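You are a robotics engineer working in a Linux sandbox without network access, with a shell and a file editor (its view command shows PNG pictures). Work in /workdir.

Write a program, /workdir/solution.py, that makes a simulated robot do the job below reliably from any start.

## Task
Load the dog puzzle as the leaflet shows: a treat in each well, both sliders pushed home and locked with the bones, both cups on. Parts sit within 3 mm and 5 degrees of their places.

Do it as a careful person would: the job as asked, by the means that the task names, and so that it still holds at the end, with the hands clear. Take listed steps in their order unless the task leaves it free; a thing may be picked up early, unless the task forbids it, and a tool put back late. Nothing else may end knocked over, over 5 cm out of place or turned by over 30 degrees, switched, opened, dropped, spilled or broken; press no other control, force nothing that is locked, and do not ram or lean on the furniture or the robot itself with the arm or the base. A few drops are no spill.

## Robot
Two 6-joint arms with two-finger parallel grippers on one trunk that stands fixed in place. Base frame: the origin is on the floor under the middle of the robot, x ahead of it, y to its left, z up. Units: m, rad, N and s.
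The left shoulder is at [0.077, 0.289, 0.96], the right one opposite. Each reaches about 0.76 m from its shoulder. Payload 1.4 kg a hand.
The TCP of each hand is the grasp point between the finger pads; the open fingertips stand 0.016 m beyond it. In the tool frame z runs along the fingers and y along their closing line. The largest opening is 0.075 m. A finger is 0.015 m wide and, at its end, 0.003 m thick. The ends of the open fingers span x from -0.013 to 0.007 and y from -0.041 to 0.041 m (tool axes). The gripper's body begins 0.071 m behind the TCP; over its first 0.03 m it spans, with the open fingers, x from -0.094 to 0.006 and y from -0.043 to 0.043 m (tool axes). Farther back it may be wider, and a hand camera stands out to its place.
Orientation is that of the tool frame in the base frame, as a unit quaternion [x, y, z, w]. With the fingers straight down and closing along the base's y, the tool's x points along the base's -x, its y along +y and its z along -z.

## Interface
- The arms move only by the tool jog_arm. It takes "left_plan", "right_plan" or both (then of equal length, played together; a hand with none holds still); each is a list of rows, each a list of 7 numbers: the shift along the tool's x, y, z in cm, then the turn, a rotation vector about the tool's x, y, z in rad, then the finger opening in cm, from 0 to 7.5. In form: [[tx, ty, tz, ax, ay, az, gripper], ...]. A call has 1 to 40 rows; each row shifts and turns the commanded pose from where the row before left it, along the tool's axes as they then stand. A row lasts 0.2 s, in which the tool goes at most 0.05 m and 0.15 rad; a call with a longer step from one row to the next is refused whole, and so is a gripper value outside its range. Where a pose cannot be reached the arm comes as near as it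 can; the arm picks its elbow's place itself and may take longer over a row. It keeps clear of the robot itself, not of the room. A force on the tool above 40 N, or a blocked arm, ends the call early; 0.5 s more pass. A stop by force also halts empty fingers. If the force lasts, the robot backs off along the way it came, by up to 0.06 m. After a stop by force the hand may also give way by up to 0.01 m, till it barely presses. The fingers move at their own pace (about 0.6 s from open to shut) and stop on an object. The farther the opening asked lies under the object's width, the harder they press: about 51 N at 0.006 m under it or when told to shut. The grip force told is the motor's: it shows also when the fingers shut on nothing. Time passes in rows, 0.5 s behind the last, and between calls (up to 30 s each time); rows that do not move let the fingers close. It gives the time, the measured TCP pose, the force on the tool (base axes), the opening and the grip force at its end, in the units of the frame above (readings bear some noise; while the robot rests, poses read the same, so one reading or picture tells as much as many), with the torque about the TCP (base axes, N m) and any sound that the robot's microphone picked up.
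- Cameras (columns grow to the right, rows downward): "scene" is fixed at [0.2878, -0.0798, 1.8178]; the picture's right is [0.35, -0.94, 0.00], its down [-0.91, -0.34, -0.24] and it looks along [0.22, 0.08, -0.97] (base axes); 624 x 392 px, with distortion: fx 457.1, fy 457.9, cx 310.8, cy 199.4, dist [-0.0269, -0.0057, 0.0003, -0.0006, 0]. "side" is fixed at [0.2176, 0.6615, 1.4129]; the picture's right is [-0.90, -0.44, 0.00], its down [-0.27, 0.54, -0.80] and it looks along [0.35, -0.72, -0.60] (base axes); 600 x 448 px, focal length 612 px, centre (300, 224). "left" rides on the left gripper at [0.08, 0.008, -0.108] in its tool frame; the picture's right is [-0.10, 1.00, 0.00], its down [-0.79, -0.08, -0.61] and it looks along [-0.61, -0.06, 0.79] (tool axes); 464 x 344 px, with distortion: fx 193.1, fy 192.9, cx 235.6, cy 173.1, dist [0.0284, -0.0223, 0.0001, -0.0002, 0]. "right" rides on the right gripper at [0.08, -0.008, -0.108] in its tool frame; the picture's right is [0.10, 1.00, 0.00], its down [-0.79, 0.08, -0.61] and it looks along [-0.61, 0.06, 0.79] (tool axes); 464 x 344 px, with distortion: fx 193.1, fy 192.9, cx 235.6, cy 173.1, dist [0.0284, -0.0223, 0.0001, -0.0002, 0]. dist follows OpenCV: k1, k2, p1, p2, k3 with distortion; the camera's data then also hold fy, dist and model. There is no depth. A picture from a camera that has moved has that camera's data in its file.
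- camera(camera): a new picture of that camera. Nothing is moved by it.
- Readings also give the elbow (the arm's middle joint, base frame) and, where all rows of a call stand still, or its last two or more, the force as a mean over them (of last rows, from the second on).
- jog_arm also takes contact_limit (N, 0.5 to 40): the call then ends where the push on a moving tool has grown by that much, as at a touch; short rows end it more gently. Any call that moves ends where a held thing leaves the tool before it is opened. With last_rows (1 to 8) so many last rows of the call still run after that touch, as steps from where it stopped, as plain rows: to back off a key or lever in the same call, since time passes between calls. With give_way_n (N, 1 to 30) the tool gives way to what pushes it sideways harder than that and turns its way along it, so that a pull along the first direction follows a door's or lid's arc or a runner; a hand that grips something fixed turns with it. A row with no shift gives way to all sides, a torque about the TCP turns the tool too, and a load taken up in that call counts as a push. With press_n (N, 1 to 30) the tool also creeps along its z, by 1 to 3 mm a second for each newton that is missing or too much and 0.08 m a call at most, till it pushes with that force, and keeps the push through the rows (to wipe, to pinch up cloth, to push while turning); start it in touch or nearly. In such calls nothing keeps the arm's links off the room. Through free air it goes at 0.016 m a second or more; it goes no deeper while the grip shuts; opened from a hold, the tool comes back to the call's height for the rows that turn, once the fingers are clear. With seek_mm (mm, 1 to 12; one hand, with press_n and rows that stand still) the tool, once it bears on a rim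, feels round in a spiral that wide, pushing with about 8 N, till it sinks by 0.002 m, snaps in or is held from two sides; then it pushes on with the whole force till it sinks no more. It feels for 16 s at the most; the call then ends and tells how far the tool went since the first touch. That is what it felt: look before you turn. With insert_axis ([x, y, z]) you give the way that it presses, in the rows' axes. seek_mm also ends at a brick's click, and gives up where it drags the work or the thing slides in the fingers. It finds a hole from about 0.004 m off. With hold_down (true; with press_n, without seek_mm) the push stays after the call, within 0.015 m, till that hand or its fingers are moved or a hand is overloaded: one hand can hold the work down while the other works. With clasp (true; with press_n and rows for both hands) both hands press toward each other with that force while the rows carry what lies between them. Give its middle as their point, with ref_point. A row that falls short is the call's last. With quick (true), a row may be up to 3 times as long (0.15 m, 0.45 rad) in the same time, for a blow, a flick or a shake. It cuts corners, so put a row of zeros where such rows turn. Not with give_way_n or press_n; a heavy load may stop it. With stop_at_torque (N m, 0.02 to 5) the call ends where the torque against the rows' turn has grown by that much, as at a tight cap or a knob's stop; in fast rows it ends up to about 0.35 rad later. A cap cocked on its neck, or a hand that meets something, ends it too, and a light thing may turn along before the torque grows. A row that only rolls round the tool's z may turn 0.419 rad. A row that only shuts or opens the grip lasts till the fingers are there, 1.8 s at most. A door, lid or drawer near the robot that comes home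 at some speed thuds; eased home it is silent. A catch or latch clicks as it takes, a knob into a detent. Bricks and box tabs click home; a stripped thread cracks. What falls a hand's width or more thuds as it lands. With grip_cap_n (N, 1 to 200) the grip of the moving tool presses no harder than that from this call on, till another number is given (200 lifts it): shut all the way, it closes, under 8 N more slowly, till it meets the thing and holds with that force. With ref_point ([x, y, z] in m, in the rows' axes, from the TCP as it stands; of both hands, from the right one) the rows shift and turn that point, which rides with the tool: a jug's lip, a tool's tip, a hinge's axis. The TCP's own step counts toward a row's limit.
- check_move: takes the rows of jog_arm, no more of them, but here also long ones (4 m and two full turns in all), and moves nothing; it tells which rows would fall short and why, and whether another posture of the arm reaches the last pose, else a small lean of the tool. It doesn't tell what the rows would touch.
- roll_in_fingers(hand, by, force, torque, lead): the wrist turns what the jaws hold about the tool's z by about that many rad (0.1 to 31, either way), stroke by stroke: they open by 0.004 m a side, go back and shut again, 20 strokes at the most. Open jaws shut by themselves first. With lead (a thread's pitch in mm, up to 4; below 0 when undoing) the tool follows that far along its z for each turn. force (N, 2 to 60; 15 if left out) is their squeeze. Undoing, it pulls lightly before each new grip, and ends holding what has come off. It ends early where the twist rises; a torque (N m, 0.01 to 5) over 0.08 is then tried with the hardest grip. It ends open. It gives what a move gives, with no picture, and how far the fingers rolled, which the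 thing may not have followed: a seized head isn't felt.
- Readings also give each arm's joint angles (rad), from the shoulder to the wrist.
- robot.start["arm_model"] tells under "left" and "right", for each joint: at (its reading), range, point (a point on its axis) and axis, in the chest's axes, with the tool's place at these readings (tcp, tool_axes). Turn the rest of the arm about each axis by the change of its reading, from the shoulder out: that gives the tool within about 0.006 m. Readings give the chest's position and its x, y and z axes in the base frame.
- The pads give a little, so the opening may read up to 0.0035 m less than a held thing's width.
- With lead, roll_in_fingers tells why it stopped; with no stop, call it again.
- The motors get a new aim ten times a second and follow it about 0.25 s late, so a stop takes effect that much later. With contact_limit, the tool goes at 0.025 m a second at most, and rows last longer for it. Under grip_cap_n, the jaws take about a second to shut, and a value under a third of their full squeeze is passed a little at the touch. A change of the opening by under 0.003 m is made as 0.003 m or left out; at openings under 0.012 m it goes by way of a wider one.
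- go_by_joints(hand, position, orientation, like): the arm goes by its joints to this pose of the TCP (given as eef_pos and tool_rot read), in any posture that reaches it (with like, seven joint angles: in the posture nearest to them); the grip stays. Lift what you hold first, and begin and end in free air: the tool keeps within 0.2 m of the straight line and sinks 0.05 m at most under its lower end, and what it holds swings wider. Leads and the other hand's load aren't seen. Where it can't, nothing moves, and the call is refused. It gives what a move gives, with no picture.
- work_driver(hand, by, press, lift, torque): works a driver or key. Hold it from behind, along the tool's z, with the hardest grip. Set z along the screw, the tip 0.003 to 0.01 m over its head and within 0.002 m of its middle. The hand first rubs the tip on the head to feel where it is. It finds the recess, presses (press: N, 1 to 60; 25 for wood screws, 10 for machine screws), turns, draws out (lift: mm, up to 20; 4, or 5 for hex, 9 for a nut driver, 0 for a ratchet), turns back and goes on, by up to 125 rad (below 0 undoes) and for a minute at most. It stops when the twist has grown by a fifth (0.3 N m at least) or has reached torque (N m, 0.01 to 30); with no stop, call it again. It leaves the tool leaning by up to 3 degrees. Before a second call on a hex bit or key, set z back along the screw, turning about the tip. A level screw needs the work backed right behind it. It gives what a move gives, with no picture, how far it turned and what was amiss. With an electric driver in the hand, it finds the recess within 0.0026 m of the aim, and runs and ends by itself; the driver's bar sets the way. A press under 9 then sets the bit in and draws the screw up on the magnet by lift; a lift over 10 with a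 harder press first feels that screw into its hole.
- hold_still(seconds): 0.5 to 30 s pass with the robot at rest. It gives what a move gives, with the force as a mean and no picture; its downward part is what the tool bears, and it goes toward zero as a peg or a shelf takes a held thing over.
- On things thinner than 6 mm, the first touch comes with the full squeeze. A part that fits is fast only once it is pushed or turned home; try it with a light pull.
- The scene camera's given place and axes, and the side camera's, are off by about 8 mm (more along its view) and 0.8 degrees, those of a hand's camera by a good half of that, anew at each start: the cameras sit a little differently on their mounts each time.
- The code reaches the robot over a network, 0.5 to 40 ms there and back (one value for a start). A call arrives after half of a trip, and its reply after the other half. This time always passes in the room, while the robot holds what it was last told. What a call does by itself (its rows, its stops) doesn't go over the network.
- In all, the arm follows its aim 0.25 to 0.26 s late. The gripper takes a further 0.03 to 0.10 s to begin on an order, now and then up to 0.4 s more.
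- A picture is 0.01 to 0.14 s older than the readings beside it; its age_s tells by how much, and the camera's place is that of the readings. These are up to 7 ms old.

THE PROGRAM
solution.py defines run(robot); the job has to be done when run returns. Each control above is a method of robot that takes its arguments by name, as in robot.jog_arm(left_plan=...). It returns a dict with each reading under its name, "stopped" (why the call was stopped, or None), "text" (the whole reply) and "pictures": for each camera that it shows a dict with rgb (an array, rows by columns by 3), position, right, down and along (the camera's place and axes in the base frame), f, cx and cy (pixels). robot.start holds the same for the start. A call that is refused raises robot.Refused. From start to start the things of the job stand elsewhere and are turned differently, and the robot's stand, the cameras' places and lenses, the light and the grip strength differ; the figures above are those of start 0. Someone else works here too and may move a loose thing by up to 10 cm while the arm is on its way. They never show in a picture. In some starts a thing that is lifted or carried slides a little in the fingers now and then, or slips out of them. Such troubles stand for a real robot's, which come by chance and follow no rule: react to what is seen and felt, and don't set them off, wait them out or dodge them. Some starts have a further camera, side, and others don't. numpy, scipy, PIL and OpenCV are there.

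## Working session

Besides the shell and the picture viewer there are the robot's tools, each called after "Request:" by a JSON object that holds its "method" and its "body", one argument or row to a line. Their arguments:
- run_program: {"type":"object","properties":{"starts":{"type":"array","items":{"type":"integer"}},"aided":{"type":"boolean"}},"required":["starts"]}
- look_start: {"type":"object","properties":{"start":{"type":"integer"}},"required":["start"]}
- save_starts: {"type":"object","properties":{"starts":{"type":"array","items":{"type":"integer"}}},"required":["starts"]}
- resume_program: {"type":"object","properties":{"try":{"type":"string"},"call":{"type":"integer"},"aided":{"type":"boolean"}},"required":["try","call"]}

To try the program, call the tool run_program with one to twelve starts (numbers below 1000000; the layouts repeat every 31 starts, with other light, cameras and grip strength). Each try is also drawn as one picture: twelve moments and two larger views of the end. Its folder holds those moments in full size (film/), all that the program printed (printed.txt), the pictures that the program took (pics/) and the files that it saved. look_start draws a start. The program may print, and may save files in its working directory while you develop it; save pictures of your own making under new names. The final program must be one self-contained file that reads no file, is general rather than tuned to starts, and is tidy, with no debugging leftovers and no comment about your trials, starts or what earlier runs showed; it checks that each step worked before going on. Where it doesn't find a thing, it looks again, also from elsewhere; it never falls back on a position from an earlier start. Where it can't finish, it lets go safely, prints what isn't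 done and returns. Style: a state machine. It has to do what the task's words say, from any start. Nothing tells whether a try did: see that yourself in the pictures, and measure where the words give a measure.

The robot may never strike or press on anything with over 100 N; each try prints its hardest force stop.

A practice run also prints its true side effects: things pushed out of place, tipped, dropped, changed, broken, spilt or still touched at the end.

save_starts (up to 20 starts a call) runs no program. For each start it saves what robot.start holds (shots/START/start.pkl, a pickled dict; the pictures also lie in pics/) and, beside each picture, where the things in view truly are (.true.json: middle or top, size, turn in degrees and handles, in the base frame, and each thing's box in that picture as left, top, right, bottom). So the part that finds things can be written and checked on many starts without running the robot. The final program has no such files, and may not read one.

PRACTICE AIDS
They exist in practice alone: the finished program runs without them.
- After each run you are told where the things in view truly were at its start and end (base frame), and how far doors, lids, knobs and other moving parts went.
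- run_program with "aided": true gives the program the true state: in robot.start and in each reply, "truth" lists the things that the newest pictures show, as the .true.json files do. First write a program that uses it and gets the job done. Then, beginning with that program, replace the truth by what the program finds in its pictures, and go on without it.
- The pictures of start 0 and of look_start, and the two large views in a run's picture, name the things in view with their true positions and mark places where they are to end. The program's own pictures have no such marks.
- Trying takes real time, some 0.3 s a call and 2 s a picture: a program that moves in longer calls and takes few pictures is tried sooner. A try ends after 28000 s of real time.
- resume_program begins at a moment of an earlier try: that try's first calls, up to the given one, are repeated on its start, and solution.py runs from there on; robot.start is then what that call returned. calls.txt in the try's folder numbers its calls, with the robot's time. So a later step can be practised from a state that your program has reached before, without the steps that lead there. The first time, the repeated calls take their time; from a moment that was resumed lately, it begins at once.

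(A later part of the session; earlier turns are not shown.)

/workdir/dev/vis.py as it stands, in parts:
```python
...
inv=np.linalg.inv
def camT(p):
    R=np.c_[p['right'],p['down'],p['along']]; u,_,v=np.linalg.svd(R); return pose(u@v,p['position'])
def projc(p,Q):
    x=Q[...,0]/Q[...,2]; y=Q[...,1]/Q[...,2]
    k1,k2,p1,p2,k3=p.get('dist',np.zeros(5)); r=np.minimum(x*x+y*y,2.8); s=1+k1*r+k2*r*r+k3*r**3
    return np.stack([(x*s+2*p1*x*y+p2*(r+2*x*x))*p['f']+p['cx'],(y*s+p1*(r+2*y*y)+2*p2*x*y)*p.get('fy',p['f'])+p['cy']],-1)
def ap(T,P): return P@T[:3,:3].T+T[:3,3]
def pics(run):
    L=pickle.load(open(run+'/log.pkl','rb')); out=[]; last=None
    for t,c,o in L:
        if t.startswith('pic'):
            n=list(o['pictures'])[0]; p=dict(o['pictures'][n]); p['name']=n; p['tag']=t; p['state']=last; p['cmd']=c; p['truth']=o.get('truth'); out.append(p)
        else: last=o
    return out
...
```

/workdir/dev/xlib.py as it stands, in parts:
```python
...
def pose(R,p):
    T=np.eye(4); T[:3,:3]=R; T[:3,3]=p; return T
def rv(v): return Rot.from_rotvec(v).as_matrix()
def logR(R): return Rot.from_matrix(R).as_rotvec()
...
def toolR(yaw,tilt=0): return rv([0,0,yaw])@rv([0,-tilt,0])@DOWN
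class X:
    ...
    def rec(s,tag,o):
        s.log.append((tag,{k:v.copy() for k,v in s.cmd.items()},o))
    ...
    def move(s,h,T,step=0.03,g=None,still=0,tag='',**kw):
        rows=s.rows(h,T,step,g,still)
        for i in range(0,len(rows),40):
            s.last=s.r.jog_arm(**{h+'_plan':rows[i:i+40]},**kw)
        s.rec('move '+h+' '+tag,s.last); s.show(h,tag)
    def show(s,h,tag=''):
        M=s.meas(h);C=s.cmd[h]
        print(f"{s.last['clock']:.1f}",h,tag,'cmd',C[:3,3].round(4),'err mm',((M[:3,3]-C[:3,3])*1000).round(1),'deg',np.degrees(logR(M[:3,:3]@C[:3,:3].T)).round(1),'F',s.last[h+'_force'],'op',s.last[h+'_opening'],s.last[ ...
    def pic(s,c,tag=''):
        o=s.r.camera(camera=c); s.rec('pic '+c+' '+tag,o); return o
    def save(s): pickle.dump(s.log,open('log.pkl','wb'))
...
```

View /workdir/v/a.png

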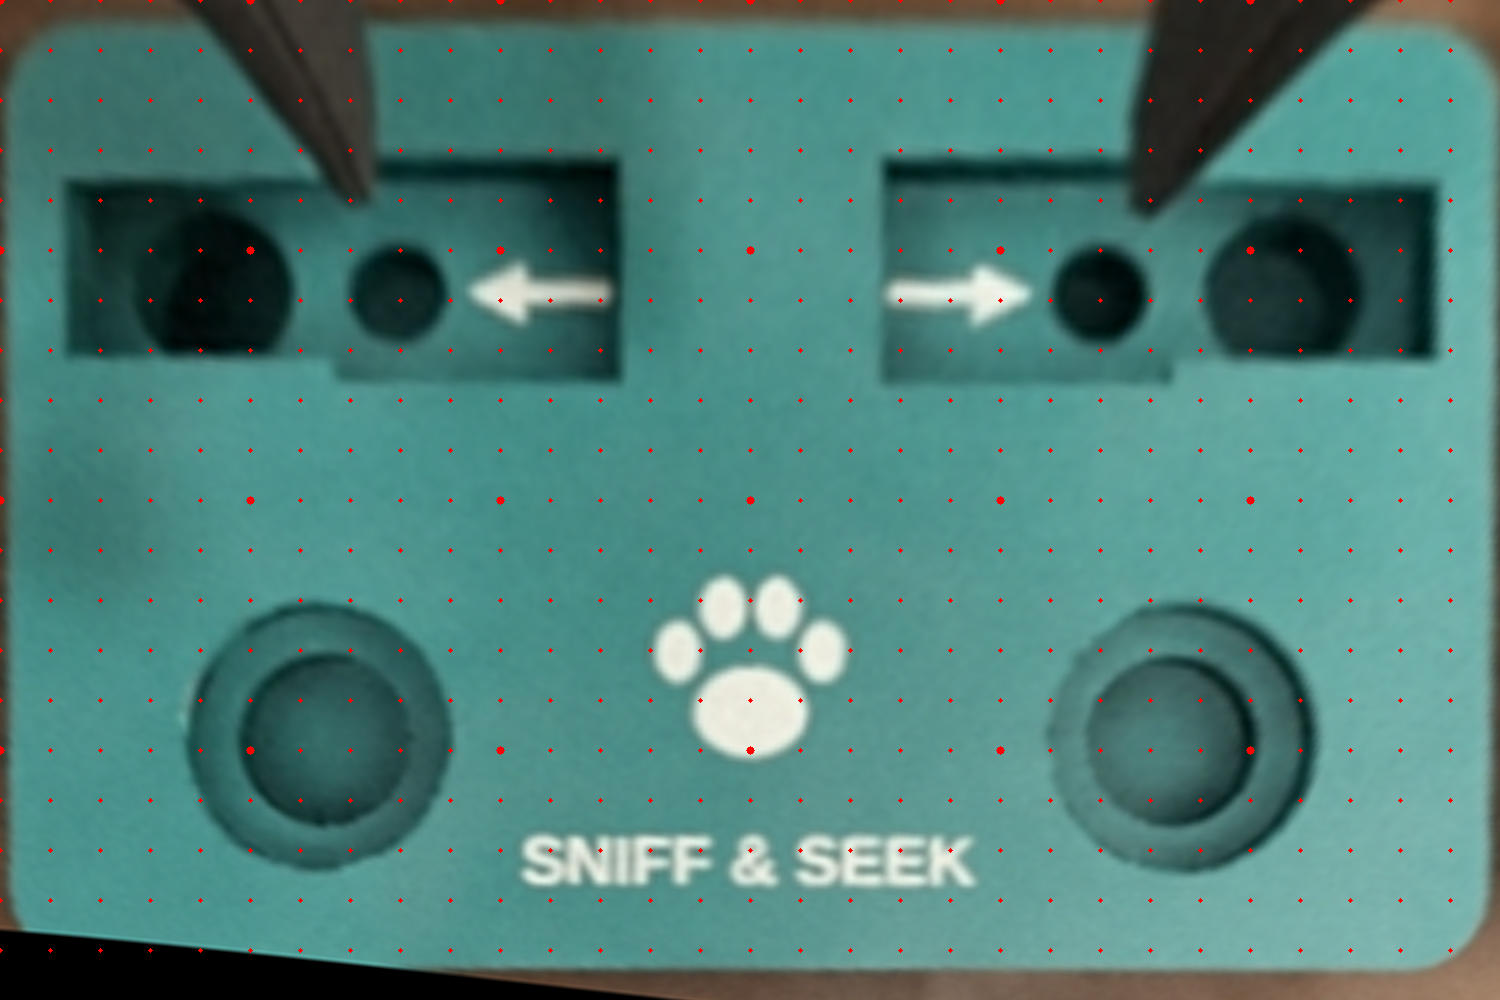

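```bash
cd /workdir
cat > dev/kin.py <<'E'
class Kin:
    def __init__(s,start,h):
        m=start['arm_model'][h]; k=[0,1,3,4,5,6]
        ch=np.array(start['chest position'])
        s.at=np.array(m['at'])[k]; s.lo,s.hi=np.array(m['range'])[k].T
        s.pt=np.array(m['point'])[k]+ch; s.ax=np.array(m['axis'])[k]; s.ax/=np.linalg.norm(s.ax,axis=1)[:,None]
        u,_,v=np.linalg.svd(np.array(m['tool_axes']).T)
        s.M=pose(u@v,np.array(m['tcp'])+ch)
    def chain(s,q):
        T=np.eye(4); P=[];A=[]
        for p,a,d in zip(s.pt,s.ax,q-s.at):
            P.append(T[:3,:3]@p+T[:3,3]); A.append(T[:3,:3]@a)
            R=cv2.Rodrigues(a*d)[0]; T=T@pose(R,p-R@p)
        return T@s.M,np.array(P),np.array(A)
    def fk(s,q): return s.chain(q)[0]
    def jac(s,q):
        T,P,A=s.chain(q); return T,np.vstack([np.cross(A,T[:3,3]-P).T,A.T])
    def ik(s,G,q):
        q=np.array(q,float)
        for i in range(40):
            T,J=s.jac(q); e=np.r_[G[:3,3]-T[:3,3],logR(G[:3,:3]@T[:3,:3].T)]
            if np.abs(e).max()<1e-6: return q
            d=np.linalg.solve(J.T@J+1e-6*np.eye(6),J.T@e); q+=d*min(1,0.4/np.abs(d).max())
        return None
    def ok(s,q,m=0.08): return q is not None and (q>s.lo+m).all() and (q<s.hi-m).all() and q[2]>0.55
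def jq(o,h): return np.array(o[h+'_joint angles'])[[0,1,3,4,5,6]]
E
cat >> dev/xlib.py <<'E'
    def path(s,h,Ts,tag='',g=None,still=0,**kw):
        rows=[]
        for T in Ts: rows+=s.rows(h,T,0.045,g)
        rows+=[[0,0,0,0,0,0,s.g[h]]]*still
        for i in range(0,len(rows),40):
            s.last=s.r.jog_arm(**{h+'_plan':rows[i:i+40]},**kw)
            for k in s.last:
                if 'reach' in k: print(k,s.last[k])
        s.rec('move '+h+' '+tag,s.last); s.show(h,tag)
    def joints(s,h,K,q,tag='',**kw):
        q0=K.ik(s.cmd[h],jq(s.last,h))
        n=max(1,int(np.ceil(np.abs(q-q0).max()/0.075)))
        s.path(h,[K.fk(q0+(q-q0)*(i+1)/n) for i in range(n)],tag,**kw)
E
cat > dev/e2.py <<'E'
def run(robot):
    x=X(robot); K={h:Kin(robot.start,h) for h in ('left','right')}
    rng=np.random.default_rng(int(robot.start['left_eef_pos'][0]*1e4))
    def park(h):
        sg=1 if h=='left' else -1
        T=x.cmd[h].copy(); T[2,3]=max(T[2,3],0.86); x.move(h,T)
        x.joints(h,K[h],K[h].ik(pose(toolR(0.6*sg),[0.28,0.45*sg,0.95]),[0,.5,1.4,1.1,1.57,0]))
    try:
        park('left'); park('right')
        o=x.pic('scene')
        b=[t for t in o['truth'] if t['name']=='dog puzzle board'][0]['centre']
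        for h in ('left','right'):
            k=K[h]; n=0
            while n<(30 if h=='left' else 20):
                p=np.array([b[0]+rng.uniform(-.1,.09),b[1]+rng.uniform(-.14,.14),rng.uniform(.83,.88)])
                az=np.arctan2(p[1]-k.pt[0][1],p[0]-k.pt[0][0])
                R=rv([0,0,az])@rv([rng.uniform(-.25,.25),-rng.uniform(-.1,.5),0])@toolR(rng.uniform(-1.7,1.7))
                q=k.ik(pose(R,p),[0,.7,1.2,1.0,1.57,0])
                if not k.ok(q): continue
                x.joints(h,k,q); x.pic(h,'board'); n+=1
            if h=='left':
                q0=k.ik(pose(toolR(-0.3,0.1),[b[0],b[1],0.84]),[0,.7,1.2,1.0,1.57,0])
                x.joints(h,k,q0)
                for j in range(6):
                    q=q0.copy(); st=0.003 if j<3 else 0.005
                    for i,d in enumerate([1]*6+[-1]*12+[1]*6):
                        q[j]+=d*st; x.joints(h,k,q,tag=f'ramp{j}')
                        if i%3==2: x.pic(h,f'ramp{j}')
            park(h)
    finally:
        x.save()
E
cat dev/xlib.py dev/kin.py dev/e2.py > solution.py
```

```text
(no output)
```

Request:
{"method": "run_program", "body": {
  "starts": [8,9,15],
  "aided": true
}}

```text
start 8: the program ran to its end; ended at 319 s after 302 calls; force stops 0; side effects: none; picture: runs/005_start8/film.png
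truly, at the start (base frame, m): dog puzzle board middle [0.473, 0.136, 0.757], turned -88.0 degrees; liver treat middle [0.431, -0.102, 0.75], turned -90.0 degrees; liver treat middle [0.431, -0.154, 0.75], turned -90.0 degrees; liver treat middle [0.431, -0.206, 0.75], turned -90.0 degrees; liver treat middle [0.307, -0.093, 0.746], turned -87.0 degrees; puzzle slider middle [0.499, -0.112, 0.757], turned -90.0 degrees; puzzle cup middle [0.571, -0.12, 0.766], turned -90.0 degrees; locking bone middle [0.487, -0.18, 0.765], turned -90.0 degrees; puzzle slider middle [0.499, -0.248, 0.757], turned -90.0 degrees; puzzle cup middle [0.562, -0.249, 0.766], turned 5.0 degrees; locking bone middle [0.643, -0.158, 0.761], turned 111.0 degrees; puzzle parts tray middle [0.505, -0.18, 0.746], turned -90.0 degrees
truly, at the end (base frame, m): dog puzzle board middle [0.473, 0.136, 0.757], turned -88.0 degrees; liver treat middle [0.431, -0.102, 0.75], turned -90.0 degrees; liver treat middle [0.431, -0.154, 0.75], turned -90.0 degrees; liver treat middle [0.431, -0.206, 0.75], turned -90.0 degrees; liver treat middle [0.307, -0.093, 0.746], turned -87.0 degrees; puzzle slider middle [0.499, -0.112, 0.757], turned -90.0 degrees; puzzle cup middle [0.571, -0.12, 0.766], turned -90.0 degrees; locking bone middle [0.487, -0.18, 0.765], turned -90.0 degrees; puzzle slider middle [0.499, -0.248, 0.757], turned -90.0 degrees; puzzle cup middle [0.562, -0.249, 0.766], turned 5.0 degrees; locking bone middle [0.643, -0.158, 0.761], turned 111.0 degrees; small yellow t-shirt middle [0.562, 0.491, 0.774], its own corners (two of the hem, then the upper outer ends) [[0.562, 0.422, 0.742], [0.562, 0.479, 0.741], [0.656, 0.52, 0.741], [0.48, 0.432, 0.745]], the middle of its top edge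 [0.567, 0.582, 0.741], 21% lying open; puzzle parts tray middle [0.505, -0.18, 0.746], turned -90.0 degrees
.4181 0.1494 0.8318] err mm [ 0.7 -1.3  2.5] deg [-0.1 -0.5  0.4] F [-4.4, -4.4, 0.1] op 0.0751 0.1 None []
240.5 right  cmd [0.4989 0.0749 0.8715] err mm [-0.4  1.6  1.5] deg [ 0.4  0.1 -0. ] F [5.0, 5.2, 0.1] op 0.0751 0.1 None []
246.5 right  cmd [0.4116 0.0605 0.8351] err mm [-2.   0.  -4.1] deg [-0.6  0.3  0.4] F [0.2, 0.7, -0.7] op 0.0751 0.0 None []
250.2 right  cmd [ 0.4012 -0.0027  0.8409] err mm [-2.   0.7  0.1] deg [-0.2  0.2 -0.1] F [-1.4, -1.2, -0.8] op 0.0751 0.0 None []
254.9 right  cmd [0.4147 0.1043 0.8363] err mm [-0.9  0.6  0.7] deg [ 0.4  0.2 -0.1] F [-1.5, -3.5, -1.3] op 0.0751 0.1 None []
257.7 right  cmd [0.4066 0.1072 0.8695] err mm [-1.1  1.8  1.4] deg [ 0.3 -0.7 -0. ] F [4.2, 7.2, 1.2] op 0.0751 0.1 None []
261.3 right  cmd [0.4305 0.0309 0.8642] err mm [-2.2  0.3 -3.8] deg [-0.3  0.6  0.5] F [2.9, 4.2, 0.8] op 0.0751 0.0 None []
264.0 right  cmd [0.4225 0.152  0.8625] err mm [-0.1 -1.7 -1.4] deg [-0.   0.2 -0.1] F [2.0, 4.0, 0.3] op 0.0751 0.1 None []
270.4 right  cmd [0.5006 0.0378 0.8421] err mm [-3.4  0.5 -5.4] deg [-0.4  0.8  0.5] F [-5.2, -3.9, -0.4] op 0.0751 0.1 None []
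276.5 right  cmd [0.3817 0.1524 0.8542] err mm [0.3 0.7 1.2] deg [ 0.2 -0.3 -0.2] F [-2.2, -5.2, -0.4] op 0.0751 0.1 None []
282.1 right  cmd [0.5135 0.022  0.8304] err mm [-2.8  0.6 -5.5] deg [-0.3  0.6  0.3] F [2.9, 1.3, -0.6] op 0.0751 0.1 None []
288.0 right  cmd [0.3794 0.0175 0.8701] err mm [ 0.8 -0.1 -4.2] deg [-0.4  0.1 -0.2] F [-2.4, -1.9, -1.1] op 0.0751 0.0 None []
290.1 right  cmd [0.377  0.0018 0.8634] err mm [-2.1  0.8 -3.5] deg [-0.2  0.7  0.6] F [2.4, 2.6, 1.0] op 0.0751 0.1 None []
295.0 right  cmd [0.3938 0.0427 0.8553] err mm [-3.3 -0.5 -3.7] deg [-0.2  0.5  0.6] F [1.3, 1.7, -0.5] op 0.0751 0.1 None []
301.4 right  cmd [0.4665 0.1163 0.8743] err mm [1.3 0.2 2.8] deg [ 0.2 -0.2 -0.2] F [3.0, 4.2, 0.0] op 0.0751 0.2 None []
303.8 right  cmd [0.3773 0.0693 0.8582] err mm [-2.6 -0.1 -3.9] deg [-0.3  0.5  0.2] F [3.3, 4.2, 0.1] op 0.0751 0.1 None []
309.1 right  cmd [0.4886 0.0281 0.8406] err mm [-0.6  2.5  1.9] deg [ 0.3 -0.2  0.3] F [4.7, 4.2, -0.4] op 0.0751 0.0 None []
314.4 right  cmd [0.4647 0.0074 0.8357] err mm [-1.6 -1.4 -4.9] deg [-0.2  0.6 -0.2] F [2.3, 2.2, 0.4] op 0.0751 0.1 None []
315.2 right  cmd [0.4647 0.0074 0.86  ] err mm [ 0.3 -2.4 -7.5] deg [ 0.   0.5 -0.3] F [-5.8, -4.5, -1.3] op 0.0751 0.0 None []
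319.3 right  cmd [ 0.28 -0.45  0.95] err mm [ 0.6 -0.3  1.7] deg [-0.2  0.3  0.4] F [1.5, -0.2, 0.1] op 0.0751 0.2 None []

start 9: the program ran to its end; ended at 314 s after 302 calls; force stops 0; side effects: none; picture: runs/005_start9/film.png
truly, at the start (base frame, m): dog puzzle board middle [0.478, 0.088, 0.757], turned -84.0 degrees; liver treat middle [0.432, -0.164, 0.75], turned 73.0 degrees; liver treat middle [0.431, -0.204, 0.75], turned -90.0 degrees; liver treat middle [0.422, -0.265, 0.75], turned -72.0 degrees; liver treat middle [0.346, -0.23, 0.746], turned 173.0 degrees; puzzle slider middle [0.499, -0.162, 0.757], turned -90.0 degrees; puzzle cup middle [0.666, -0.305, 0.762], turned 126.0 degrees; locking bone middle [0.487, -0.23, 0.765], turned -90.0 degrees; puzzle slider middle [0.499, -0.298, 0.757], turned -90.0 degrees; puzzle cup middle [0.571, -0.29, 0.766], turned -90.0 degrees; locking bone middle [0.599, -0.206, 0.765], turned 159.0 degrees; puzzle parts tray middle [0.505, -0.23, 0.746], turned -90.0 degrees
truly, at the end (base frame, m): dog puzzle board middle [0.478, 0.088, 0.757], turned -84.0 degrees; liver treat middle [0.432, -0.164, 0.75], turned 73.0 degrees; liver treat middle [0.431, -0.204, 0.75], turned -90.0 degrees; liver treat middle [0.422, -0.265, 0.75], turned -72.0 degrees; liver treat middle [0.346, -0.23, 0.746], turned 173.0 degrees; puzzle slider middle [0.499, -0.162, 0.757], turned -90.0 degrees; puzzle cup middle [0.666, -0.305, 0.762], turned 126.0 degrees; locking bone middle [0.487, -0.23, 0.765], turned -90.0 degrees; puzzle slider middle [0.499, -0.298, 0.757], turned -90.0 degrees; puzzle cup middle [0.571, -0.29, 0.766], turned -90.0 degrees; locking bone middle [0.599, -0.206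, 0.765], turned 159.0 degrees; small yellow t-shirt middle [0.562, 0.441, 0.774], its own corners (two of the hem, then the upper outer ends) [[0.562, 0.372, 0.742], [0.562, 0.429, 0.741], [0.656, 0.47, 0.741], [0.48, 0.382, 0.745]], the middle of its top edge [0.567, 0.532, 0.741], 21% lying open; puzzle parts tray middle [0.505, -0.23, 0.746], turned -90.0 degrees
 mm [-0.4 -2.4 -3.4] deg [-0.7  0.4 -0.2] F [-3.2, -3.0, -1.9] op 0.0749 0.0 None []
253.0 right  cmd [ 0.4587 -0.041   0.8639] err mm [-0.6  0.6  0.1] deg [ 0.  -0.4  0.2] F [6.6, 3.8, -0.2] op 0.0749 0.0 None []
255.8 right  cmd [0.4533 0.075  0.845 ] err mm [-1.2 -0.2  2.2] deg [ 0.   0.5 -0.2] F [1.6, -0.2, 0.9] op 0.0749 0.1 None []
259.7 right  cmd [0.4588 0.1267 0.86  ] err mm [ 1.2 -2.7 -5.5] deg [-0.2  0.6  0. ] F [-2.5, -2.4, -1.2] op 0.0749 0.1 None []
262.9 right  cmd [0.3784 0.0592 0.8344] err mm [ 0.1  0.1 -4.2] deg [-0.5  0.1 -0.1] F [4.4, 4.5, -0.4] op 0.0749 0.0 None []
265.7 right  cmd [0.3953 0.089  0.8794] err mm [-1.4 -0.4 -3.7] deg [0.  0.5 0.1] F [2.4, 3.4, 0.6] op 0.0749 0.1 None []
268.4 right  cmd [ 0.3845 -0.0365  0.8587] err mm [-1.3  1.5 -3.4] deg [-0.5  0.5  0.4] F [-0.5, 0.8, -0.5] op 0.0749 0.0 None []
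272.4 right  cmd [ 0.5089 -0.0177  0.8533] err mm [-1.6  3.7  1.6] deg [ 0.4 -0.1  0.3] F [-6.0, -5.4, -0.6] op 0.0749 0.0 None []
275.4 right  cmd [0.5232 0.0647 0.8441] err mm [ 0.4 -2.  -0.6] deg [-0.4  0.2 -0.2] F [-2.0, -1.6, 0.2] op 0.0749 0.1 None []
283.0 right  cmd [0.4579 0.1341 0.8709] err mm [-0.7 -1.6 -6.2] deg [-0.3  0.8  0.4] F [1.5, 2.1, 0.7] op 0.0749 0.1 None []
289.0 right  cmd [0.4779 0.0644 0.8306] err mm [-1.   0.5 -2.5] deg [-0.5  0.2 -0.2] F [0.8, 0.4, -0.2] op 0.0749 0.1 None []
290.6 right  cmd [0.5473 0.0108 0.8334] err mm [-1.9 -2.  -5.1] deg [-0.7  0.4 -0.4] F [-4.4, -2.6, -0.6] op 0.0749 0.1 None []
292.5 right  cmd [ 0.5265 -0.0411  0.8764] err mm [ 1.   0.9 -4.2] deg [ 0.1  0.4 -0.2] F [6.2, 4.5, 1.1] op 0.0749 0.1 None []
294.1 right  cmd [0.4433 0.0578 0.8742] err mm [-0.4  2.6 -4.1] deg [-0.2  0.7  0.2] F [-2.8, -4.6, -0.5] op 0.0749 0.1 None []
296.3 right  cmd [ 0.3883 -0.017   0.8314] err mm [-1.4  1.9 -3.8] deg [-0.7  0.2  0.3] F [1.0, 1.5, -0.8] op 0.0749 0.1 None []
298.4 right  cmd [0.489  0.0068 0.8422] err mm [-0.8  2.   1.5] deg [-0.2 -0.2  0.3] F [-5.3, -5.0, -1.4] op 0.0749 0.0 None []
301.2 right  cmd [0.4467 0.1718 0.839 ] err mm [ 2.2 -1.2 -0.7] deg [ 0.  -0.1 -0.3] F [-1.1, -1.2, 0.1] op 0.0749 0.1 None []
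308.4 right  cmd [0.4214 0.0864 0.8545] err mm [-0.4  2.  -4.9] deg [-0.3  0.6  0.4] F [-1.1, -0.5, 0.0] op 0.0749 0.1 None []
309.2 right  cmd [0.4214 0.0864 0.86  ] err mm [-1.6  1.2 -6.9] deg [-0.4  0.8  0.5] F [-1.3, -0.9, -2.3] op 0.0749 0.1 None []
313.5 right  cmd [ 0.28 -0.45  0.95] err mm [ 2.   0.8 -1.3] deg [-0.7  0.2 -0.2] F [1.6, 0.1, 0.1] op 0.0749 0.2 None []

start 15: the program ran to its end; ended at 321 s after 303 calls; force stops 0; side effects: none; picture: runs/005_start15/film.png
truly, at the start (base frame, m): dog puzzle board middle [0.47, 0.083, 0.757], turned -174.0 degrees; liver treat middle [0.447, -0.145, 0.75], turned -45.0 degrees; liver treat middle [0.431, -0.204, 0.75], turned -90.0 degrees; liver treat middle [0.431, -0.256, 0.75], turned -90.0 degrees; liver treat middle [0.329, -0.211, 0.746], turned 98.0 degrees; puzzle slider middle [0.505, -0.155, 0.757], turned 85.0 degrees; puzzle cup middle [0.582, -0.159, 0.766], turned 7.0 degrees; locking bone middle [0.487, -0.23, 0.765], turned -90.0 degrees; puzzle slider middle [0.499, -0.298, 0.757], turned -90.0 degrees; puzzle cup middle [0.571, -0.29, 0.766], turned -90.0 degrees; locking bone middle [0.638, -0.224, 0.761], turned -97.0 degrees; puzzle parts tray middle [0.505, -0.23, 0.746], turned -90.0 degrees
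truly, at the end (base frame, m): dog puzzle board middle [0.421, 0.052, 0.757], turned -171.0 degrees; liver treat middle [0.447, -0.145, 0.75], turned -45.0 degrees; liver treat middle [0.431, -0.204, 0.75], turned -90.0 degrees; liver treat middle [0.431, -0.256, 0.75], turned -90.0 degrees; liver treat middle [0.329, -0.211, 0.746], turned 98.0 degrees; puzzle slider middle [0.505, -0.155, 0.757], turned 85.0 degrees; puzzle cup middle [0.582, -0.159, 0.766], turned 7.0 degrees; locking bone middle [0.487, -0.23, 0.765], turned -90.0 degrees; puzzle slider middle [0.499, -0.298, 0.757], turned -90.0 degrees; puzzle cup middle [0.571, -0.29, 0.766], turned -90.0 degrees; locking bone middle [0.638, -0.224, 0.761], turned -97.0 degrees; small yellow t-shirt middle [0.562, 0.441, 0.774], its own corners (two of the hem, then the upper outer ends) [[0.562, 0.372, 0.742], [0.562, 0.429, 0.741], [0.656, 0.47, 0.741], [0.48, 0.382, 0.745]], the middle of its top edge [0.567, 0.532, 0.741], 21% lying open; puzzle parts tray middle [0.505, -0.23, 0.746], turned -90.0 degrees
878 ] err mm [-0.3 -0.2  3.4] deg [ 0.5 -0.2  0.2] F [1.9, 1.3, 0.3] op 0.075 0.1 None []
270.1 right  cmd [ 0.4976 -0.0338  0.856 ] err mm [-0.4  0.9 -1.6] deg [0.4 0.1 0.1] F [2.7, 1.9, 0.0] op 0.075 0.0 None []
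274.5 right  cmd [ 0.4216 -0.0447  0.8512] err mm [-1.9  0.  -3. ] deg [-0.3  0.3  0.6] F [6.6, 1.8, -0.7] op 0.075 0.1 None []
278.3 right  cmd [ 0.4275 -0.023   0.8665] err mm [-1.4  0.  -2.8] deg [-0.2  0.7 -0.3] F [-0.8, -0.3, -0.5] op 0.075 0.1 None []
281.5 right  cmd [ 0.4085 -0.0205  0.8466] err mm [-0.6  1.1 -0. ] deg [ 0.2 -0.  -0.2] F [-2.1, -1.4, 0.2] op 0.075 0.0 None []
284.1 right  cmd [ 0.5312 -0.0082  0.845 ] err mm [-0.9  1.5  1. ] deg [-0.  -0.1 -0. ] F [-6.5, -4.6, -1.1] op 0.075 0.0 None []
286.1 right  cmd [0.4424 0.1059 0.8716] err mm [ 1.4 -0.4  2.4] deg [-0.  -0.5  0. ] F [-6.3, -7.0, -0.7] op 0.075 0.1 None []
288.6 right  cmd [0.4368 0.0126 0.878 ] err mm [-2.3  3.  -3.7] deg [-0.2  0.6  0.4] F [5.3, 5.4, -0.2] op 0.075 0.0 None []
290.4 right  cmd [0.3894 0.052  0.8616] err mm [-1.7 -0.2 -4.3] deg [ 0.   0.6 -0.1] F [3.2, 2.7, 0.9] op 0.075 0.1 None []
292.0 right  cmd [0.404  0.0592 0.8639] err mm [-0.9  1.6  1.9] deg [ 0.1 -0.3 -0.2] F [-3.6, -4.5, -0.3] op 0.075 0.0 None []
298.4 right  cmd [0.5205 0.0288 0.8761] err mm [-0.8  0.9  1.8] deg [-0.1 -0.4  0.4] F [-8.3, -3.7, -1.3] op 0.075 0.1 None []
300.6 right  cmd [ 0.5079 -0.038   0.8506] err mm [-2.2  2.7 -4.4] deg [-0.   0.4  0.6] F [-5.4, -2.4, 0.0] op 0.075 0.0 None []
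304.5 right  cmd [0.3944 0.0276 0.8666] err mm [ 0.4 -0.4 -4.1] deg [-0.1  0.7 -0.2] F [4.6, 4.9, 0.2] op 0.075 0.1 None []
306.5 right  cmd [0.4245 0.0141 0.8348] err mm [-1.8  0.5 -2.6] deg [-0.4  0.4 -0.2] F [1.7, 0.4, -0.1] op 0.075 0.0 None []
307.7 right  cmd [ 0.4729 -0.0375  0.8332] err mm [-1.5 -0.9 -2.8] deg [-0.5  0.  -0.1] F [-0.2, -0.1, 0.5] op 0.075 0.0 None []
309.6 right  cmd [0.3842 0.0204 0.869 ] err mm [-0.2  0.8  1.3] deg [ 0.4 -0.3  0.2] F [-2.8, -4.1, -0.9] op 0.075 0.1 None []
313.4 right  cmd [ 0.3888 -0.      0.8586] err mm [-1.   0.8 -3. ] deg [-0.2  0.5  0.3] F [-0.2, -0.9, -0.1] op 0.075 0.1 None []
315.6 right  cmd [0.4269 0.1405 0.8671] err mm [ 0.1 -1.2 -0.2] deg [-0.5 -0.4  0.3] F [-5.1, -6.4, -1.6] op 0.075 0.0 None []
316.4 right  cmd [0.4269 0.1405 0.8671] err mm [ 0.9 -0.9  0.5] deg [-0.3 -0.3  0.1] F [-3.1, -4.2, 0.2] op 0.075 0.0 None []
320.9 right  cmd [ 0.28 -0.45  0.95] err mm [ 0.6 -0.8 -0.8] deg [-0.4  0.2  0.1] F [0.8, 1.2, -0.2] op 0.075 0.1 None []
```

```bash
cd /workdir
cd dev; cat > a2.py <<'E'
from vis import *
exec(open('kin.py').read())
np.set_printoptions(linewidth=200,suppress=True,precision=1)
for run in ('005_start8','005_start9'):
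    L=pickle.load(open(f'../runs/{run}/log.pkl','rb')); K=Kin(L[0][2],'left')
    D={};E=[];W=[]
    for t,c,o in L:
        if t.startswith('move left'):
            M=pose(Rot.from_quat(o['left_tool_rot']).as_matrix(),o['left_eef_pos']); q=jq(o,'left')
            E.append((K.fk(q)-M)[:3,3]*1000)
            qc=K.ik(c['left'],q)
            if 'ramp' in t: D.setdefault(int(t[-1]),[]).append((qc,q,K.ik(M,q)))
            else: W.append(q-qc)
    print(run,'fk err',np.mean(E,0),np.std(E,0),'big-move joint err',np.mean(W,0)*1000,np.std(W,0)*1000)
    for j,d in D.items():
        d=np.array(d)*1000; z=d[-1,0,j]
        print(j,'cmd',' '.join(f'{v:4.0f}' for v in d[:,0,j]-z)); print(j,'got',' '.join(f'{v:4.0f}' for v in d[:,1,j]-z),' others range',np.ptp(d[:,1],axis=0))
E
python3 a2.py
```

```text
005_start8 fk err [-0.1 -0.2 -0.2] [0.2 0.3 0.3] big-move joint err [ 0.5 -3.3  8.6 -4.8  1.8  1.4] [ 3.2  9.7 11.8  9.5  4.1  4.3]
0 cmd    3    6    9   12   15   18   15   12    9    6    3    0   -3   -6   -9  -12  -15  -18  -15  -12   -9   -6   -3    0
0 got    2    4    7   13   13   13   14   13   11    7    6    2    1   -5   -6   -8  -10  -15  -15  -10  -10   -8   -5   -3  others range [29.  3. 10.  5.  7.  5.]
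1 cmd    3    6    9   12   15   18   15   12    9    6    3   -0   -3   -6   -9  -12  -15  -18  -15  -12   -9   -6   -3    0
1 got   -8   -8   -6   -3   -1    4    2    6    6    2    2    4   -3   -4   -6   -6   -6  -15  -17  -17  -17  -15  -10  -10  others range [ 4. 23. 16. 13.  3.  2.]
2 cmd    3    6    9   12   15   18   15   12    9    6    3   -0   -3   -6   -9  -12  -15  -18  -15  -12   -9   -6   -3    0
2 got   12   12   12   26   26   23   23   23   16   16   12    7   -0   -0   -7   -7   -9   -9   -5    2   -2    3   12   14  others range [ 5.  7. 35. 12.  0.  2.]
3 cmd    5   10   15   20   25   30   25   20   15   10    5    0   -5  -10  -15  -20  -25  -30  -25  -20  -15  -10   -5    0
3 got   -5   -5    9    7   25   23   18   16   16   14   -3   -1   -6  -13  -20  -19  -31  -41  -40  -40  -38  -24  -26  -19  others range [ 4.  5. 21. 66.  0.  2.]
4 cmd    5   10   15   20   25   30   25   20   15   10    5    0   -5  -10  -15  -20  -25  -30  -25  -20  -15  -10   -5    0
4 got    3    9   14   14   22   24   24   24   17   17   14   10    7   -2   -0  -14  -16  -19  -21  -23  -16  -11   -5   -4  others range [ 5.  4. 12. 12. 47.  6.]
5 cmd    5   10   15   20   25   30   25   20   15   10    5    0   -5  -10  -15  -20  -25  -30  -25  -20  -15  -10   -5    0
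5 got    9    9   14   20   25   25   25   23   16   16   11    6    6   -5  -12  -12  -19  -26  -26  -19  -19  -15  -10   -5  others range [ 5.  2.  8.  7.  4. 51.]
005_start9 fk err [-0.1  0.   0. ] [0.2 0.3 0.3] big-move joint err [ 0.8  0.4  1.9 -0.2  0.7  0.3] [3.  8.1 9.9 7.8 4.1 4.8]
0 cmd    3    6    9   12   15   18   15   12    9    6    3   -0   -3   -6   -9  -12  -15  -18  -15  -12   -9   -6   -3    0
0 got    3    4    6   11   13   16   16   13   11    9    6    6    1   -4   -4  -10  -11  -13  -13  -13   -8   -8   -4   -3  others range [29. 12. 19. 20.  6.  7.]
1 cmd    3    6    9   12   15   18   15   12    9    6    3   -0   -3   -6   -9  -12  -15  -18  -15  -12   -9   -6   -3    0
1 got   -1    4    1    2    9   11   11    9   11   11    6    4    6   -1   -1  -10  -10   -8   -8   -8   -8  -10   -1   -1  others range [ 2. 21. 28. 21.  2.  4.]
2 cmd    3    6    9   12   15   18   15   12    9    6    3    0   -3   -6   -9  -12  -15  -18  -15  -12   -9   -6   -3    0
2 got  -10   -5    9    9   18   22   23    4    8    2   -1    6    2    1   -8  -13  -15  -20  -13  -13   -1    4   -8    1  others range [ 4.  9. 43. 14.  2.  2.]
3 cmd    5   10   15   20   25   30   25   20   15   10    5    0   -5  -10  -15  -20  -25  -30  -25  -20  -15  -10   -5    0
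3 got    1    1   19   24   22   26   27   15   15   13    8   -2   -1   -9  -11  -16  -28  -25  -28  -13  -16  -11  -11   -1  others range [ 5.  7. 19. 55.  0.  2.]
4 cmd    5   10   15   20   25   30   25   20   15   10    5   -0   -5  -10  -15  -20  -25  -30  -25  -20  -15  -10   -5    0
4 got    6    6   12   17   20   20   20   20   20   13   10    5    1   -2   -7  -11  -21  -21  -21  -21  -14  -14   -9   -6  others range [ 6.  3. 19. 10. 41.  3.]
5 cmd    5   10   15   20   25   30   25   20   15   10    5   -0   -5  -10  -15  -20  -25  -30  -25  -20  -15  -10   -5    0
5 got    2    9   14   19   23   23   23   23   16   16   12    7   -0   -7  -12  -16  -21  -25  -25  -18  -18  -11   -4   -4  others range [ 4.  9. 24. 17.  6. 48.]
```

```bash
cd /workdir/dev; cat > a3.py <<'E'
from vis import *
exec(open('kin.py').read())
import importlib.util as u; print(u.find_spec('matplotlib'))
img=np.full((6*140,1500,3),255,np.uint8)
for run,col in (('005_start8',(255,0,0)),('005_start9',(0,0,255)),('005_start15',(0,160,0))):
    L=pickle.load(open(f'../runs/{run}/log.pkl','rb')); K=Kin(L[0][2],'left')
    D=[]
    for t,c,o in L:
        if t.startswith('move left') and 'ramp' in t:
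            q=jq(o,'left'); D.append(q-K.ik(c['left'],q))
    D=np.array(D)*1000
    for j in range(6):
        for v in (-10,0,10): cv2.line(img,(0,70+140*j-v*3),(1500,70+140*j-v*3),(200,200,200) if v else (0,0,0))
        cv2.line(img,(j*240+5,0),(j*240+5,840),(150,150,150))
        cv2.polylines(img,[np.c_[np.arange(len(D))*10+10,70+140*j-D[:,j]*3].astype(np.int32)],False,col,1,cv2.LINE_AA)
cv2.imwrite('../v/a.png',img)
E
python3 a3.py
```

```text
None
```

View /workdir/v/a.png

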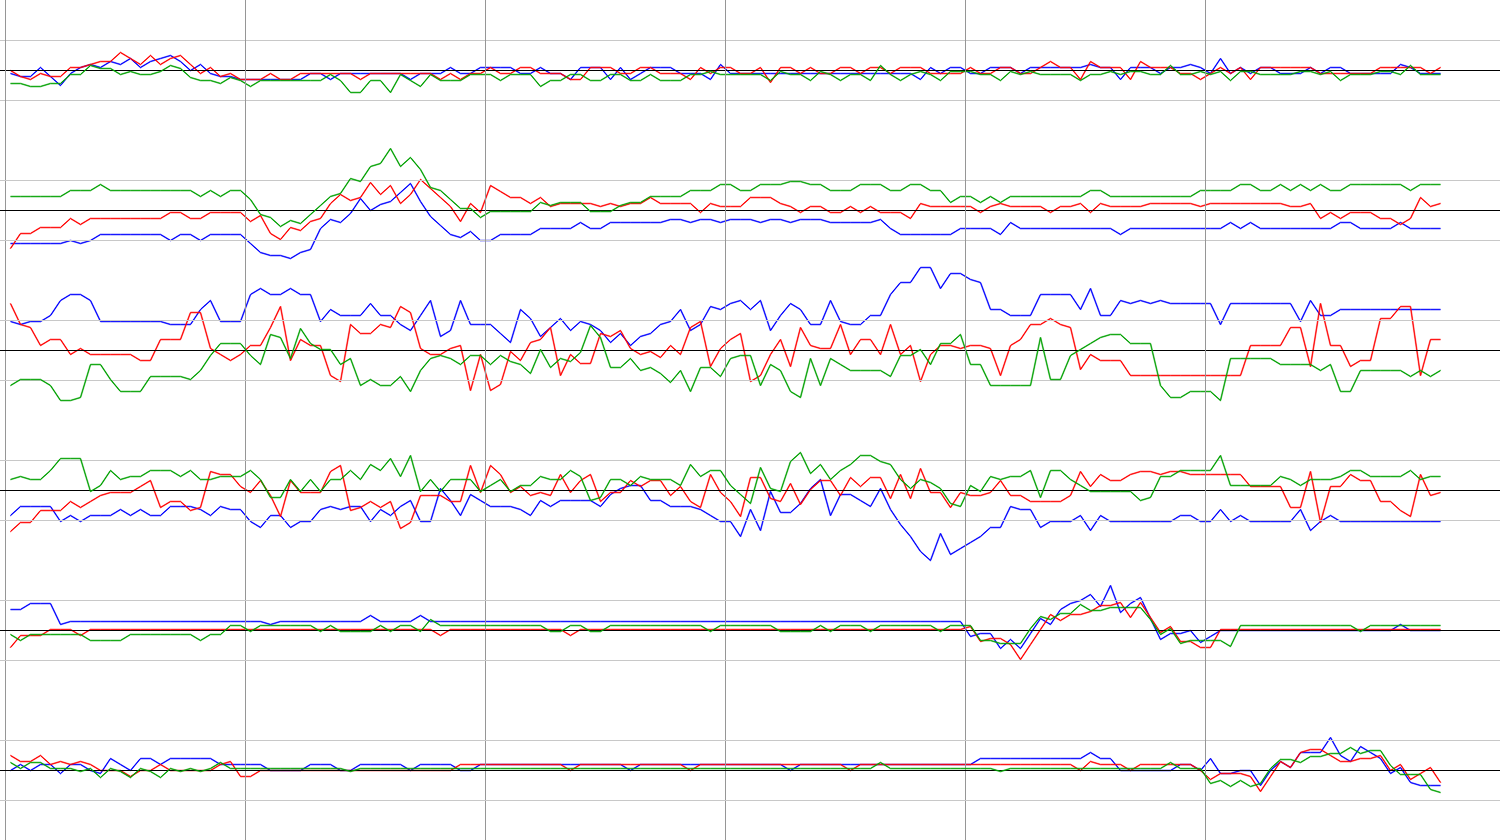

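```bash
cd /workdir
cd dev; cat > ba.py <<'E'
from vis import *
np.set_printoptions(linewidth=200,suppress=True,precision=2)
G0=dict(L=148,W=94,rc=14,yc=46,x0=26,x1=84,x2=137.5,w0=22.5,w1=17.5,zf=10,hx=73.5,hr=10,wx=112,wr=16.5,sx=87,sy=-47,sr=26.7,sz=5,sr2=17.5,
 py=-42.5,pa=11.3,pb=9,t1x=5.4,t1y=-21.6,t2x=14.5,t2y=-30.4,ta=4.4,tb=6.2)
def model(g):
    P=[];N=[];K=[]   # normal points to the darker side
    def ell(x,y,z,a,b,n,sg,k,a0=0,a1=2*np.pi):
        t=a0+(np.arange(n)+.5)/n*(a1-a0); P.append(np.c_[x+a*np.cos(t),y+b*np.sin(t),z+0*t]); v=np.c_[np.cos(t)/a,np.sin(t)/b,0*t]
        N.append(sg*v/np.linalg.norm(v,axis=1)[:,None]); K.extend([k]*n)
    def ln(a,b,n,nr,k):
        t=((np.arange(n)+1)/(n+1))[:,None]; P.append(np.c_[np.array(a)*(1-t)+np.array(b)*t,np.zeros(n)]); N.append(np.tile([*nr,0.],(n,1))); K.extend([k]*n)
    g=type('g',(),g)
    ln((0,g.W),(g.L-g.rc,g.W),30,(0,1),0); ln((0,-g.W),(g.L-g.rc,-g.W),30,(0,-1),0); ln((g.L,g.rc-g.W),(g.L,g.W-g.rc),36,(1,0),0)
    ell(g.L-g.rc,g.W-g.rc,0,g.rc,g.rc,5,1,0,0,np.pi/2); ell(g.L-g.rc,g.rc-g.W,0,g.rc,g.rc,5,1,0,-np.pi/2,0)
    for s in (1,-1):
        ln((g.x0,g.yc+s*g.w0),(g.x1,g.yc+s*g.w0),20,(0,-s),1); ln((g.x1,g.yc+s*g.w1),(g.x2,g.yc+s*g.w1),20,(0,-s),1)
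        ln((g.x1,g.yc+s*g.w0),(g.x1,g.yc+s*g.w1),1,(-1,0),1)
    ln((g.x0,g.yc-g.w0),(g.x0,g.yc+g.w0),16,(1,0),1); ln((g.x2,g.yc-g.w1),(g.x2,g.yc+g.w1),13,(-1,0),1)
    ell(g.hx,g.yc,-g.zf,g.hr,g.hr,24,-1,2); ell(g.wx,g.yc,-g.zf,g.wr,g.wr,32,-1,2)
    ell(g.sx,g.sy,0,g.sr,g.sr,60,-1,1); ell(g.sx,g.sy,-g.sz,g.sr2,g.sr2,36,-1,2)
    ell(0,g.py,0,g.pa,g.pb,14,1,3,-np.pi/2,np.pi/2); ell(g.t1x,g.t1y,0,g.ta,g.tb,14,1,3); ell(g.t2x,g.t2y,0,g.ta,g.tb,14,1,3)
    P=np.vstack(P);N=np.vstack(N); m=np.array([-1,1,1])
    return np.vstack([P,P*m])/1000,np.vstack([N,N*m]),np.array(K+K)
def measure(p,T,g,R):
    P,N,K=model(g); Q=ap(T,P); c=inv(T)[:3,3]
    uv=projc(p,Q); tn=projc(p,ap(T,P+np.cross(N,[0,0,1])*1e-4))-uv; n=np.c_[tn[:,1],-tn[:,0]]; n/=np.linalg.norm(n,axis=1)[:,None]
    n*=np.sign(((projc(p,ap(T,P+N*1e-4))-uv)*n).sum(1))[:,None]
    X=(P+(c-P)*(P[:,2:]/(P[:,2:]-c[2])))*1000; x=np.abs(X[:,0]); y=np.abs(X[:,1]-g['yc'])
    vis=(K!=2)|((x>g['x0']+2)&(x<g['x2']-2)&(y<np.where(x<g['x1'],g['w0'],g['w1'])-2))|(np.hypot(x-g['sx'],X[:,1]-g['sy'])<g['sr']-2)
    H,W=p['rgb'].shape[:2]; vis&=(Q[:,2]>.03)&(uv[:,0]>4)&(uv[:,1]>4)&(uv[:,0]<W-5)&(uv[:,1]<H-5)
    s=np.arange(-R-2,R+2.01,.5); S=(uv[:,None]+n[:,None]*s[None,:,None]).astype(np.float32)
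    if 'f32' not in p: p['f32']=cv2.GaussianBlur(p['rgb'].astype(np.float32),(0,0),.6)
    I=cv2.remap(p['f32'],S[...,0],S[...,1],cv2.INTER_CUBIC,borderMode=cv2.BORDER_REPLICATE)
    lum=I.mean(2); teal=(I[...,1]+I[...,2])/2-I[...,0]; rel=teal/(lum+12)
    sil=(K==0)&(((c-P)*N).sum(1)<0)
    sig=np.where(sil[:,None],teal,lum)
    d=sig[:,3:-5]-sig[:,5:-3]
    a=rel[:,:-8]; b=rel[:,8:]
    good=np.where((K==3)[:,None],(b>.12)&(a<b),np.where(sil[:,None],(a>.12)&(b<a*.7),(a>.15)&(b>.15)))
    pk=np.zeros(d.shape,bool); pk[:,1:-1]=(d[:,1:-1]>=d[:,2:])&(d[:,1:-1]>d[:,:-2])
    sc=np.where(good&pk,d,0)*np.exp(-.5*(s[4:-4]/R*1.2)**2); j=sc.argmax(1); i=np.arange(len(P)); vis&=sc[i,j]>2.5
    j=np.clip(j,1,d.shape[1]-2); off=s[4:-4][j]+.25*(d[i,j-1]-d[i,j+1])/np.minimum(d[i,j-1]-2*d[i,j]+d[i,j+1],-1e-6)
    return np.where(vis)[0],(uv+n*off[:,None])[vis],n[vis]
def step(p,T,P,uv,n,sc):
    Q=ap(T,P); r=((projc(p,Q)-uv)*n).sum(1)
    G=np.stack([((projc(p,Q+e*1e-6)-uv)*n).sum(1)-r for e in np.eye(3)],1)/1e-6
    J=np.c_[np.cross(Q,G),G]; w=1/(1+(r/sc)**2)**2
    return r,J,w
def fit(p,T,g,Rs=(14,14,10,10,7,5,3,2)):
    for R in Rs:
        i,uv,n=measure(p,T,g,R); P=model(g)[0][i]
        if len(i)<20: return T,0,9
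        for k in range(4):
            r,J,w=step(p,T,P,uv,n,R/2.5); d=-np.linalg.solve(J.T@(J*w[:,None])+np.diag([1/.03**2]*3+[1/.01**2]*3)*R*R,J.T@(w*r)); T=pose(rv(d[:3]),d[3:])@T
    return T,(np.abs(r)<.6).sum(),np.median(np.abs(r))
if __name__=='__main__':
    V=[]
    for run in ('005_start8','005_start9','005_start15'):
        for p in pics('../runs/'+run):
            if p['name']=='scene': continue
            b=[t for t in p['truth'] if t['name']=='dog puzzle board']
            if not b: continue
            b=b[0]; p['B']=pose(rv([0,0,np.radians(b['yaw'])]),[*b['centre'][:2],.774]); p['run']=run
            p['T'],p['n'],p['m']=fit(p,inv(camT(p))@p['B'],G0); V.append(p)
    print([(int(p['n']),round(float(p['m']),2)) for p in V if 'board' in p['tag']][::3])
    g=dict(G0); keys=[k for k in g if k not in('L','W')]
    for it in range(5):
        U=[p for p in V if 'board' in p['tag'] and p['n']>200 and p['m']<.45]
        P0=model(g)[0]; dP=[(model({**g,k:g[k]+.01})[0]-P0) for k in keys]
        A=np.eye(len(keys)); b=np.zeros(len(keys))
        for p in U:
            i,uv,n=measure(p,p['T'],g,3 if it<2 else 2); r,J,w=step(p,p['T'],P0[i],uv,n,2 if it<2 else .7)
            Jg=np.stack([(((projc(p,ap(p['T'],P0[i]+d[i]))-uv)*n).sum(1)-r)/.01 for d in dP],1)
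            Jg-=J@np.linalg.solve(J.T@(J*w[:,None]),J.T@(Jg*w[:,None])); A+=Jg.T@(Jg*w[:,None]); b+=Jg.T@(w*r)
        for k,d in zip(keys,np.linalg.solve(A,-b)): g[k]+=d
        for p in V: p['T'],p['n'],p['m']=fit(p,p['T'],g,(3,2) if p['m']<.3 else (14,10,7,5,3,2))
        print(len(U),np.median([p['m'] for p in V]))
    print({k:round(float(v),2) for k,v in g.items()})
    for p in V: p.pop('f32')
    pickle.dump((g,V),open('ba.pkl','wb'))
E
time python3 ba.py
```

```text
[(452, 0.25), (422, 0.3), (389, 0.28), (537, 0.27), (280, 0.25), (325, 0.2), (420, 0.28), (514, 0.24), (361, 0.3), (515, 0.26), (407, 0.25), (571, 0.22), (183, 0.17), (150, 0.2), (212, 0.26), (437, 0.3), (303, 0.32), (419, 0.25), (373, 0.35), (300, 0.22), (425, 0.22), (552, 0.3), (449, 0.26), (486, 0.33), (561, 0.27), (440, 0.27), (360, 0.27), (384, 0.35), (457, 0.37), (454, 0.32), (409, 0.37), (436, 0.31), (390, 0.35), (454, 0.39), (35, 0.59), (602, 0.29), (63, 0.33), (0, 9.0), (369, 0.25), (432, 0.2), (462, 0.23), (370, 0.29), (387, 0.32), (213, 0.31), (398, 0.21), (453, 0.26), (375, 0.21), (518, 0.25), (514, 0.33), (587, 0.27)]
135 0.1493155083294655
139 0.14363587624468738
138 0.14103860451836964
138 0.14115339064113713
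139 0.14145034623100566
{'L': 148.0, 'W': 94.0, 'rc': 16.72, 'yc': 45.35, 'x0': 25.84, 'x1': 83.71, 'x2': 136.35, 'w0': 22.34, 'w1': 17.48, 'zf': 10.03, 'hx': 72.48, 'hr': 10.09, 'wx': 110.46, 'wr': 16.45, 'sx': 86.66, 'sy': -47.53, 'sr': 26.62, 'sz': 6.17, 'sr2': 17.53, 'py': -42.34, 'pa': 11.17, 'pb': 9.04, 't1x': 5.45, 't1y': -21.65, 't2x': 14.4, 't2y': -30.39, 'ta': 4.46, 'tb': 5.92}
real	0m26.881s
user	0m26.090s
sys	0m0.855s
```

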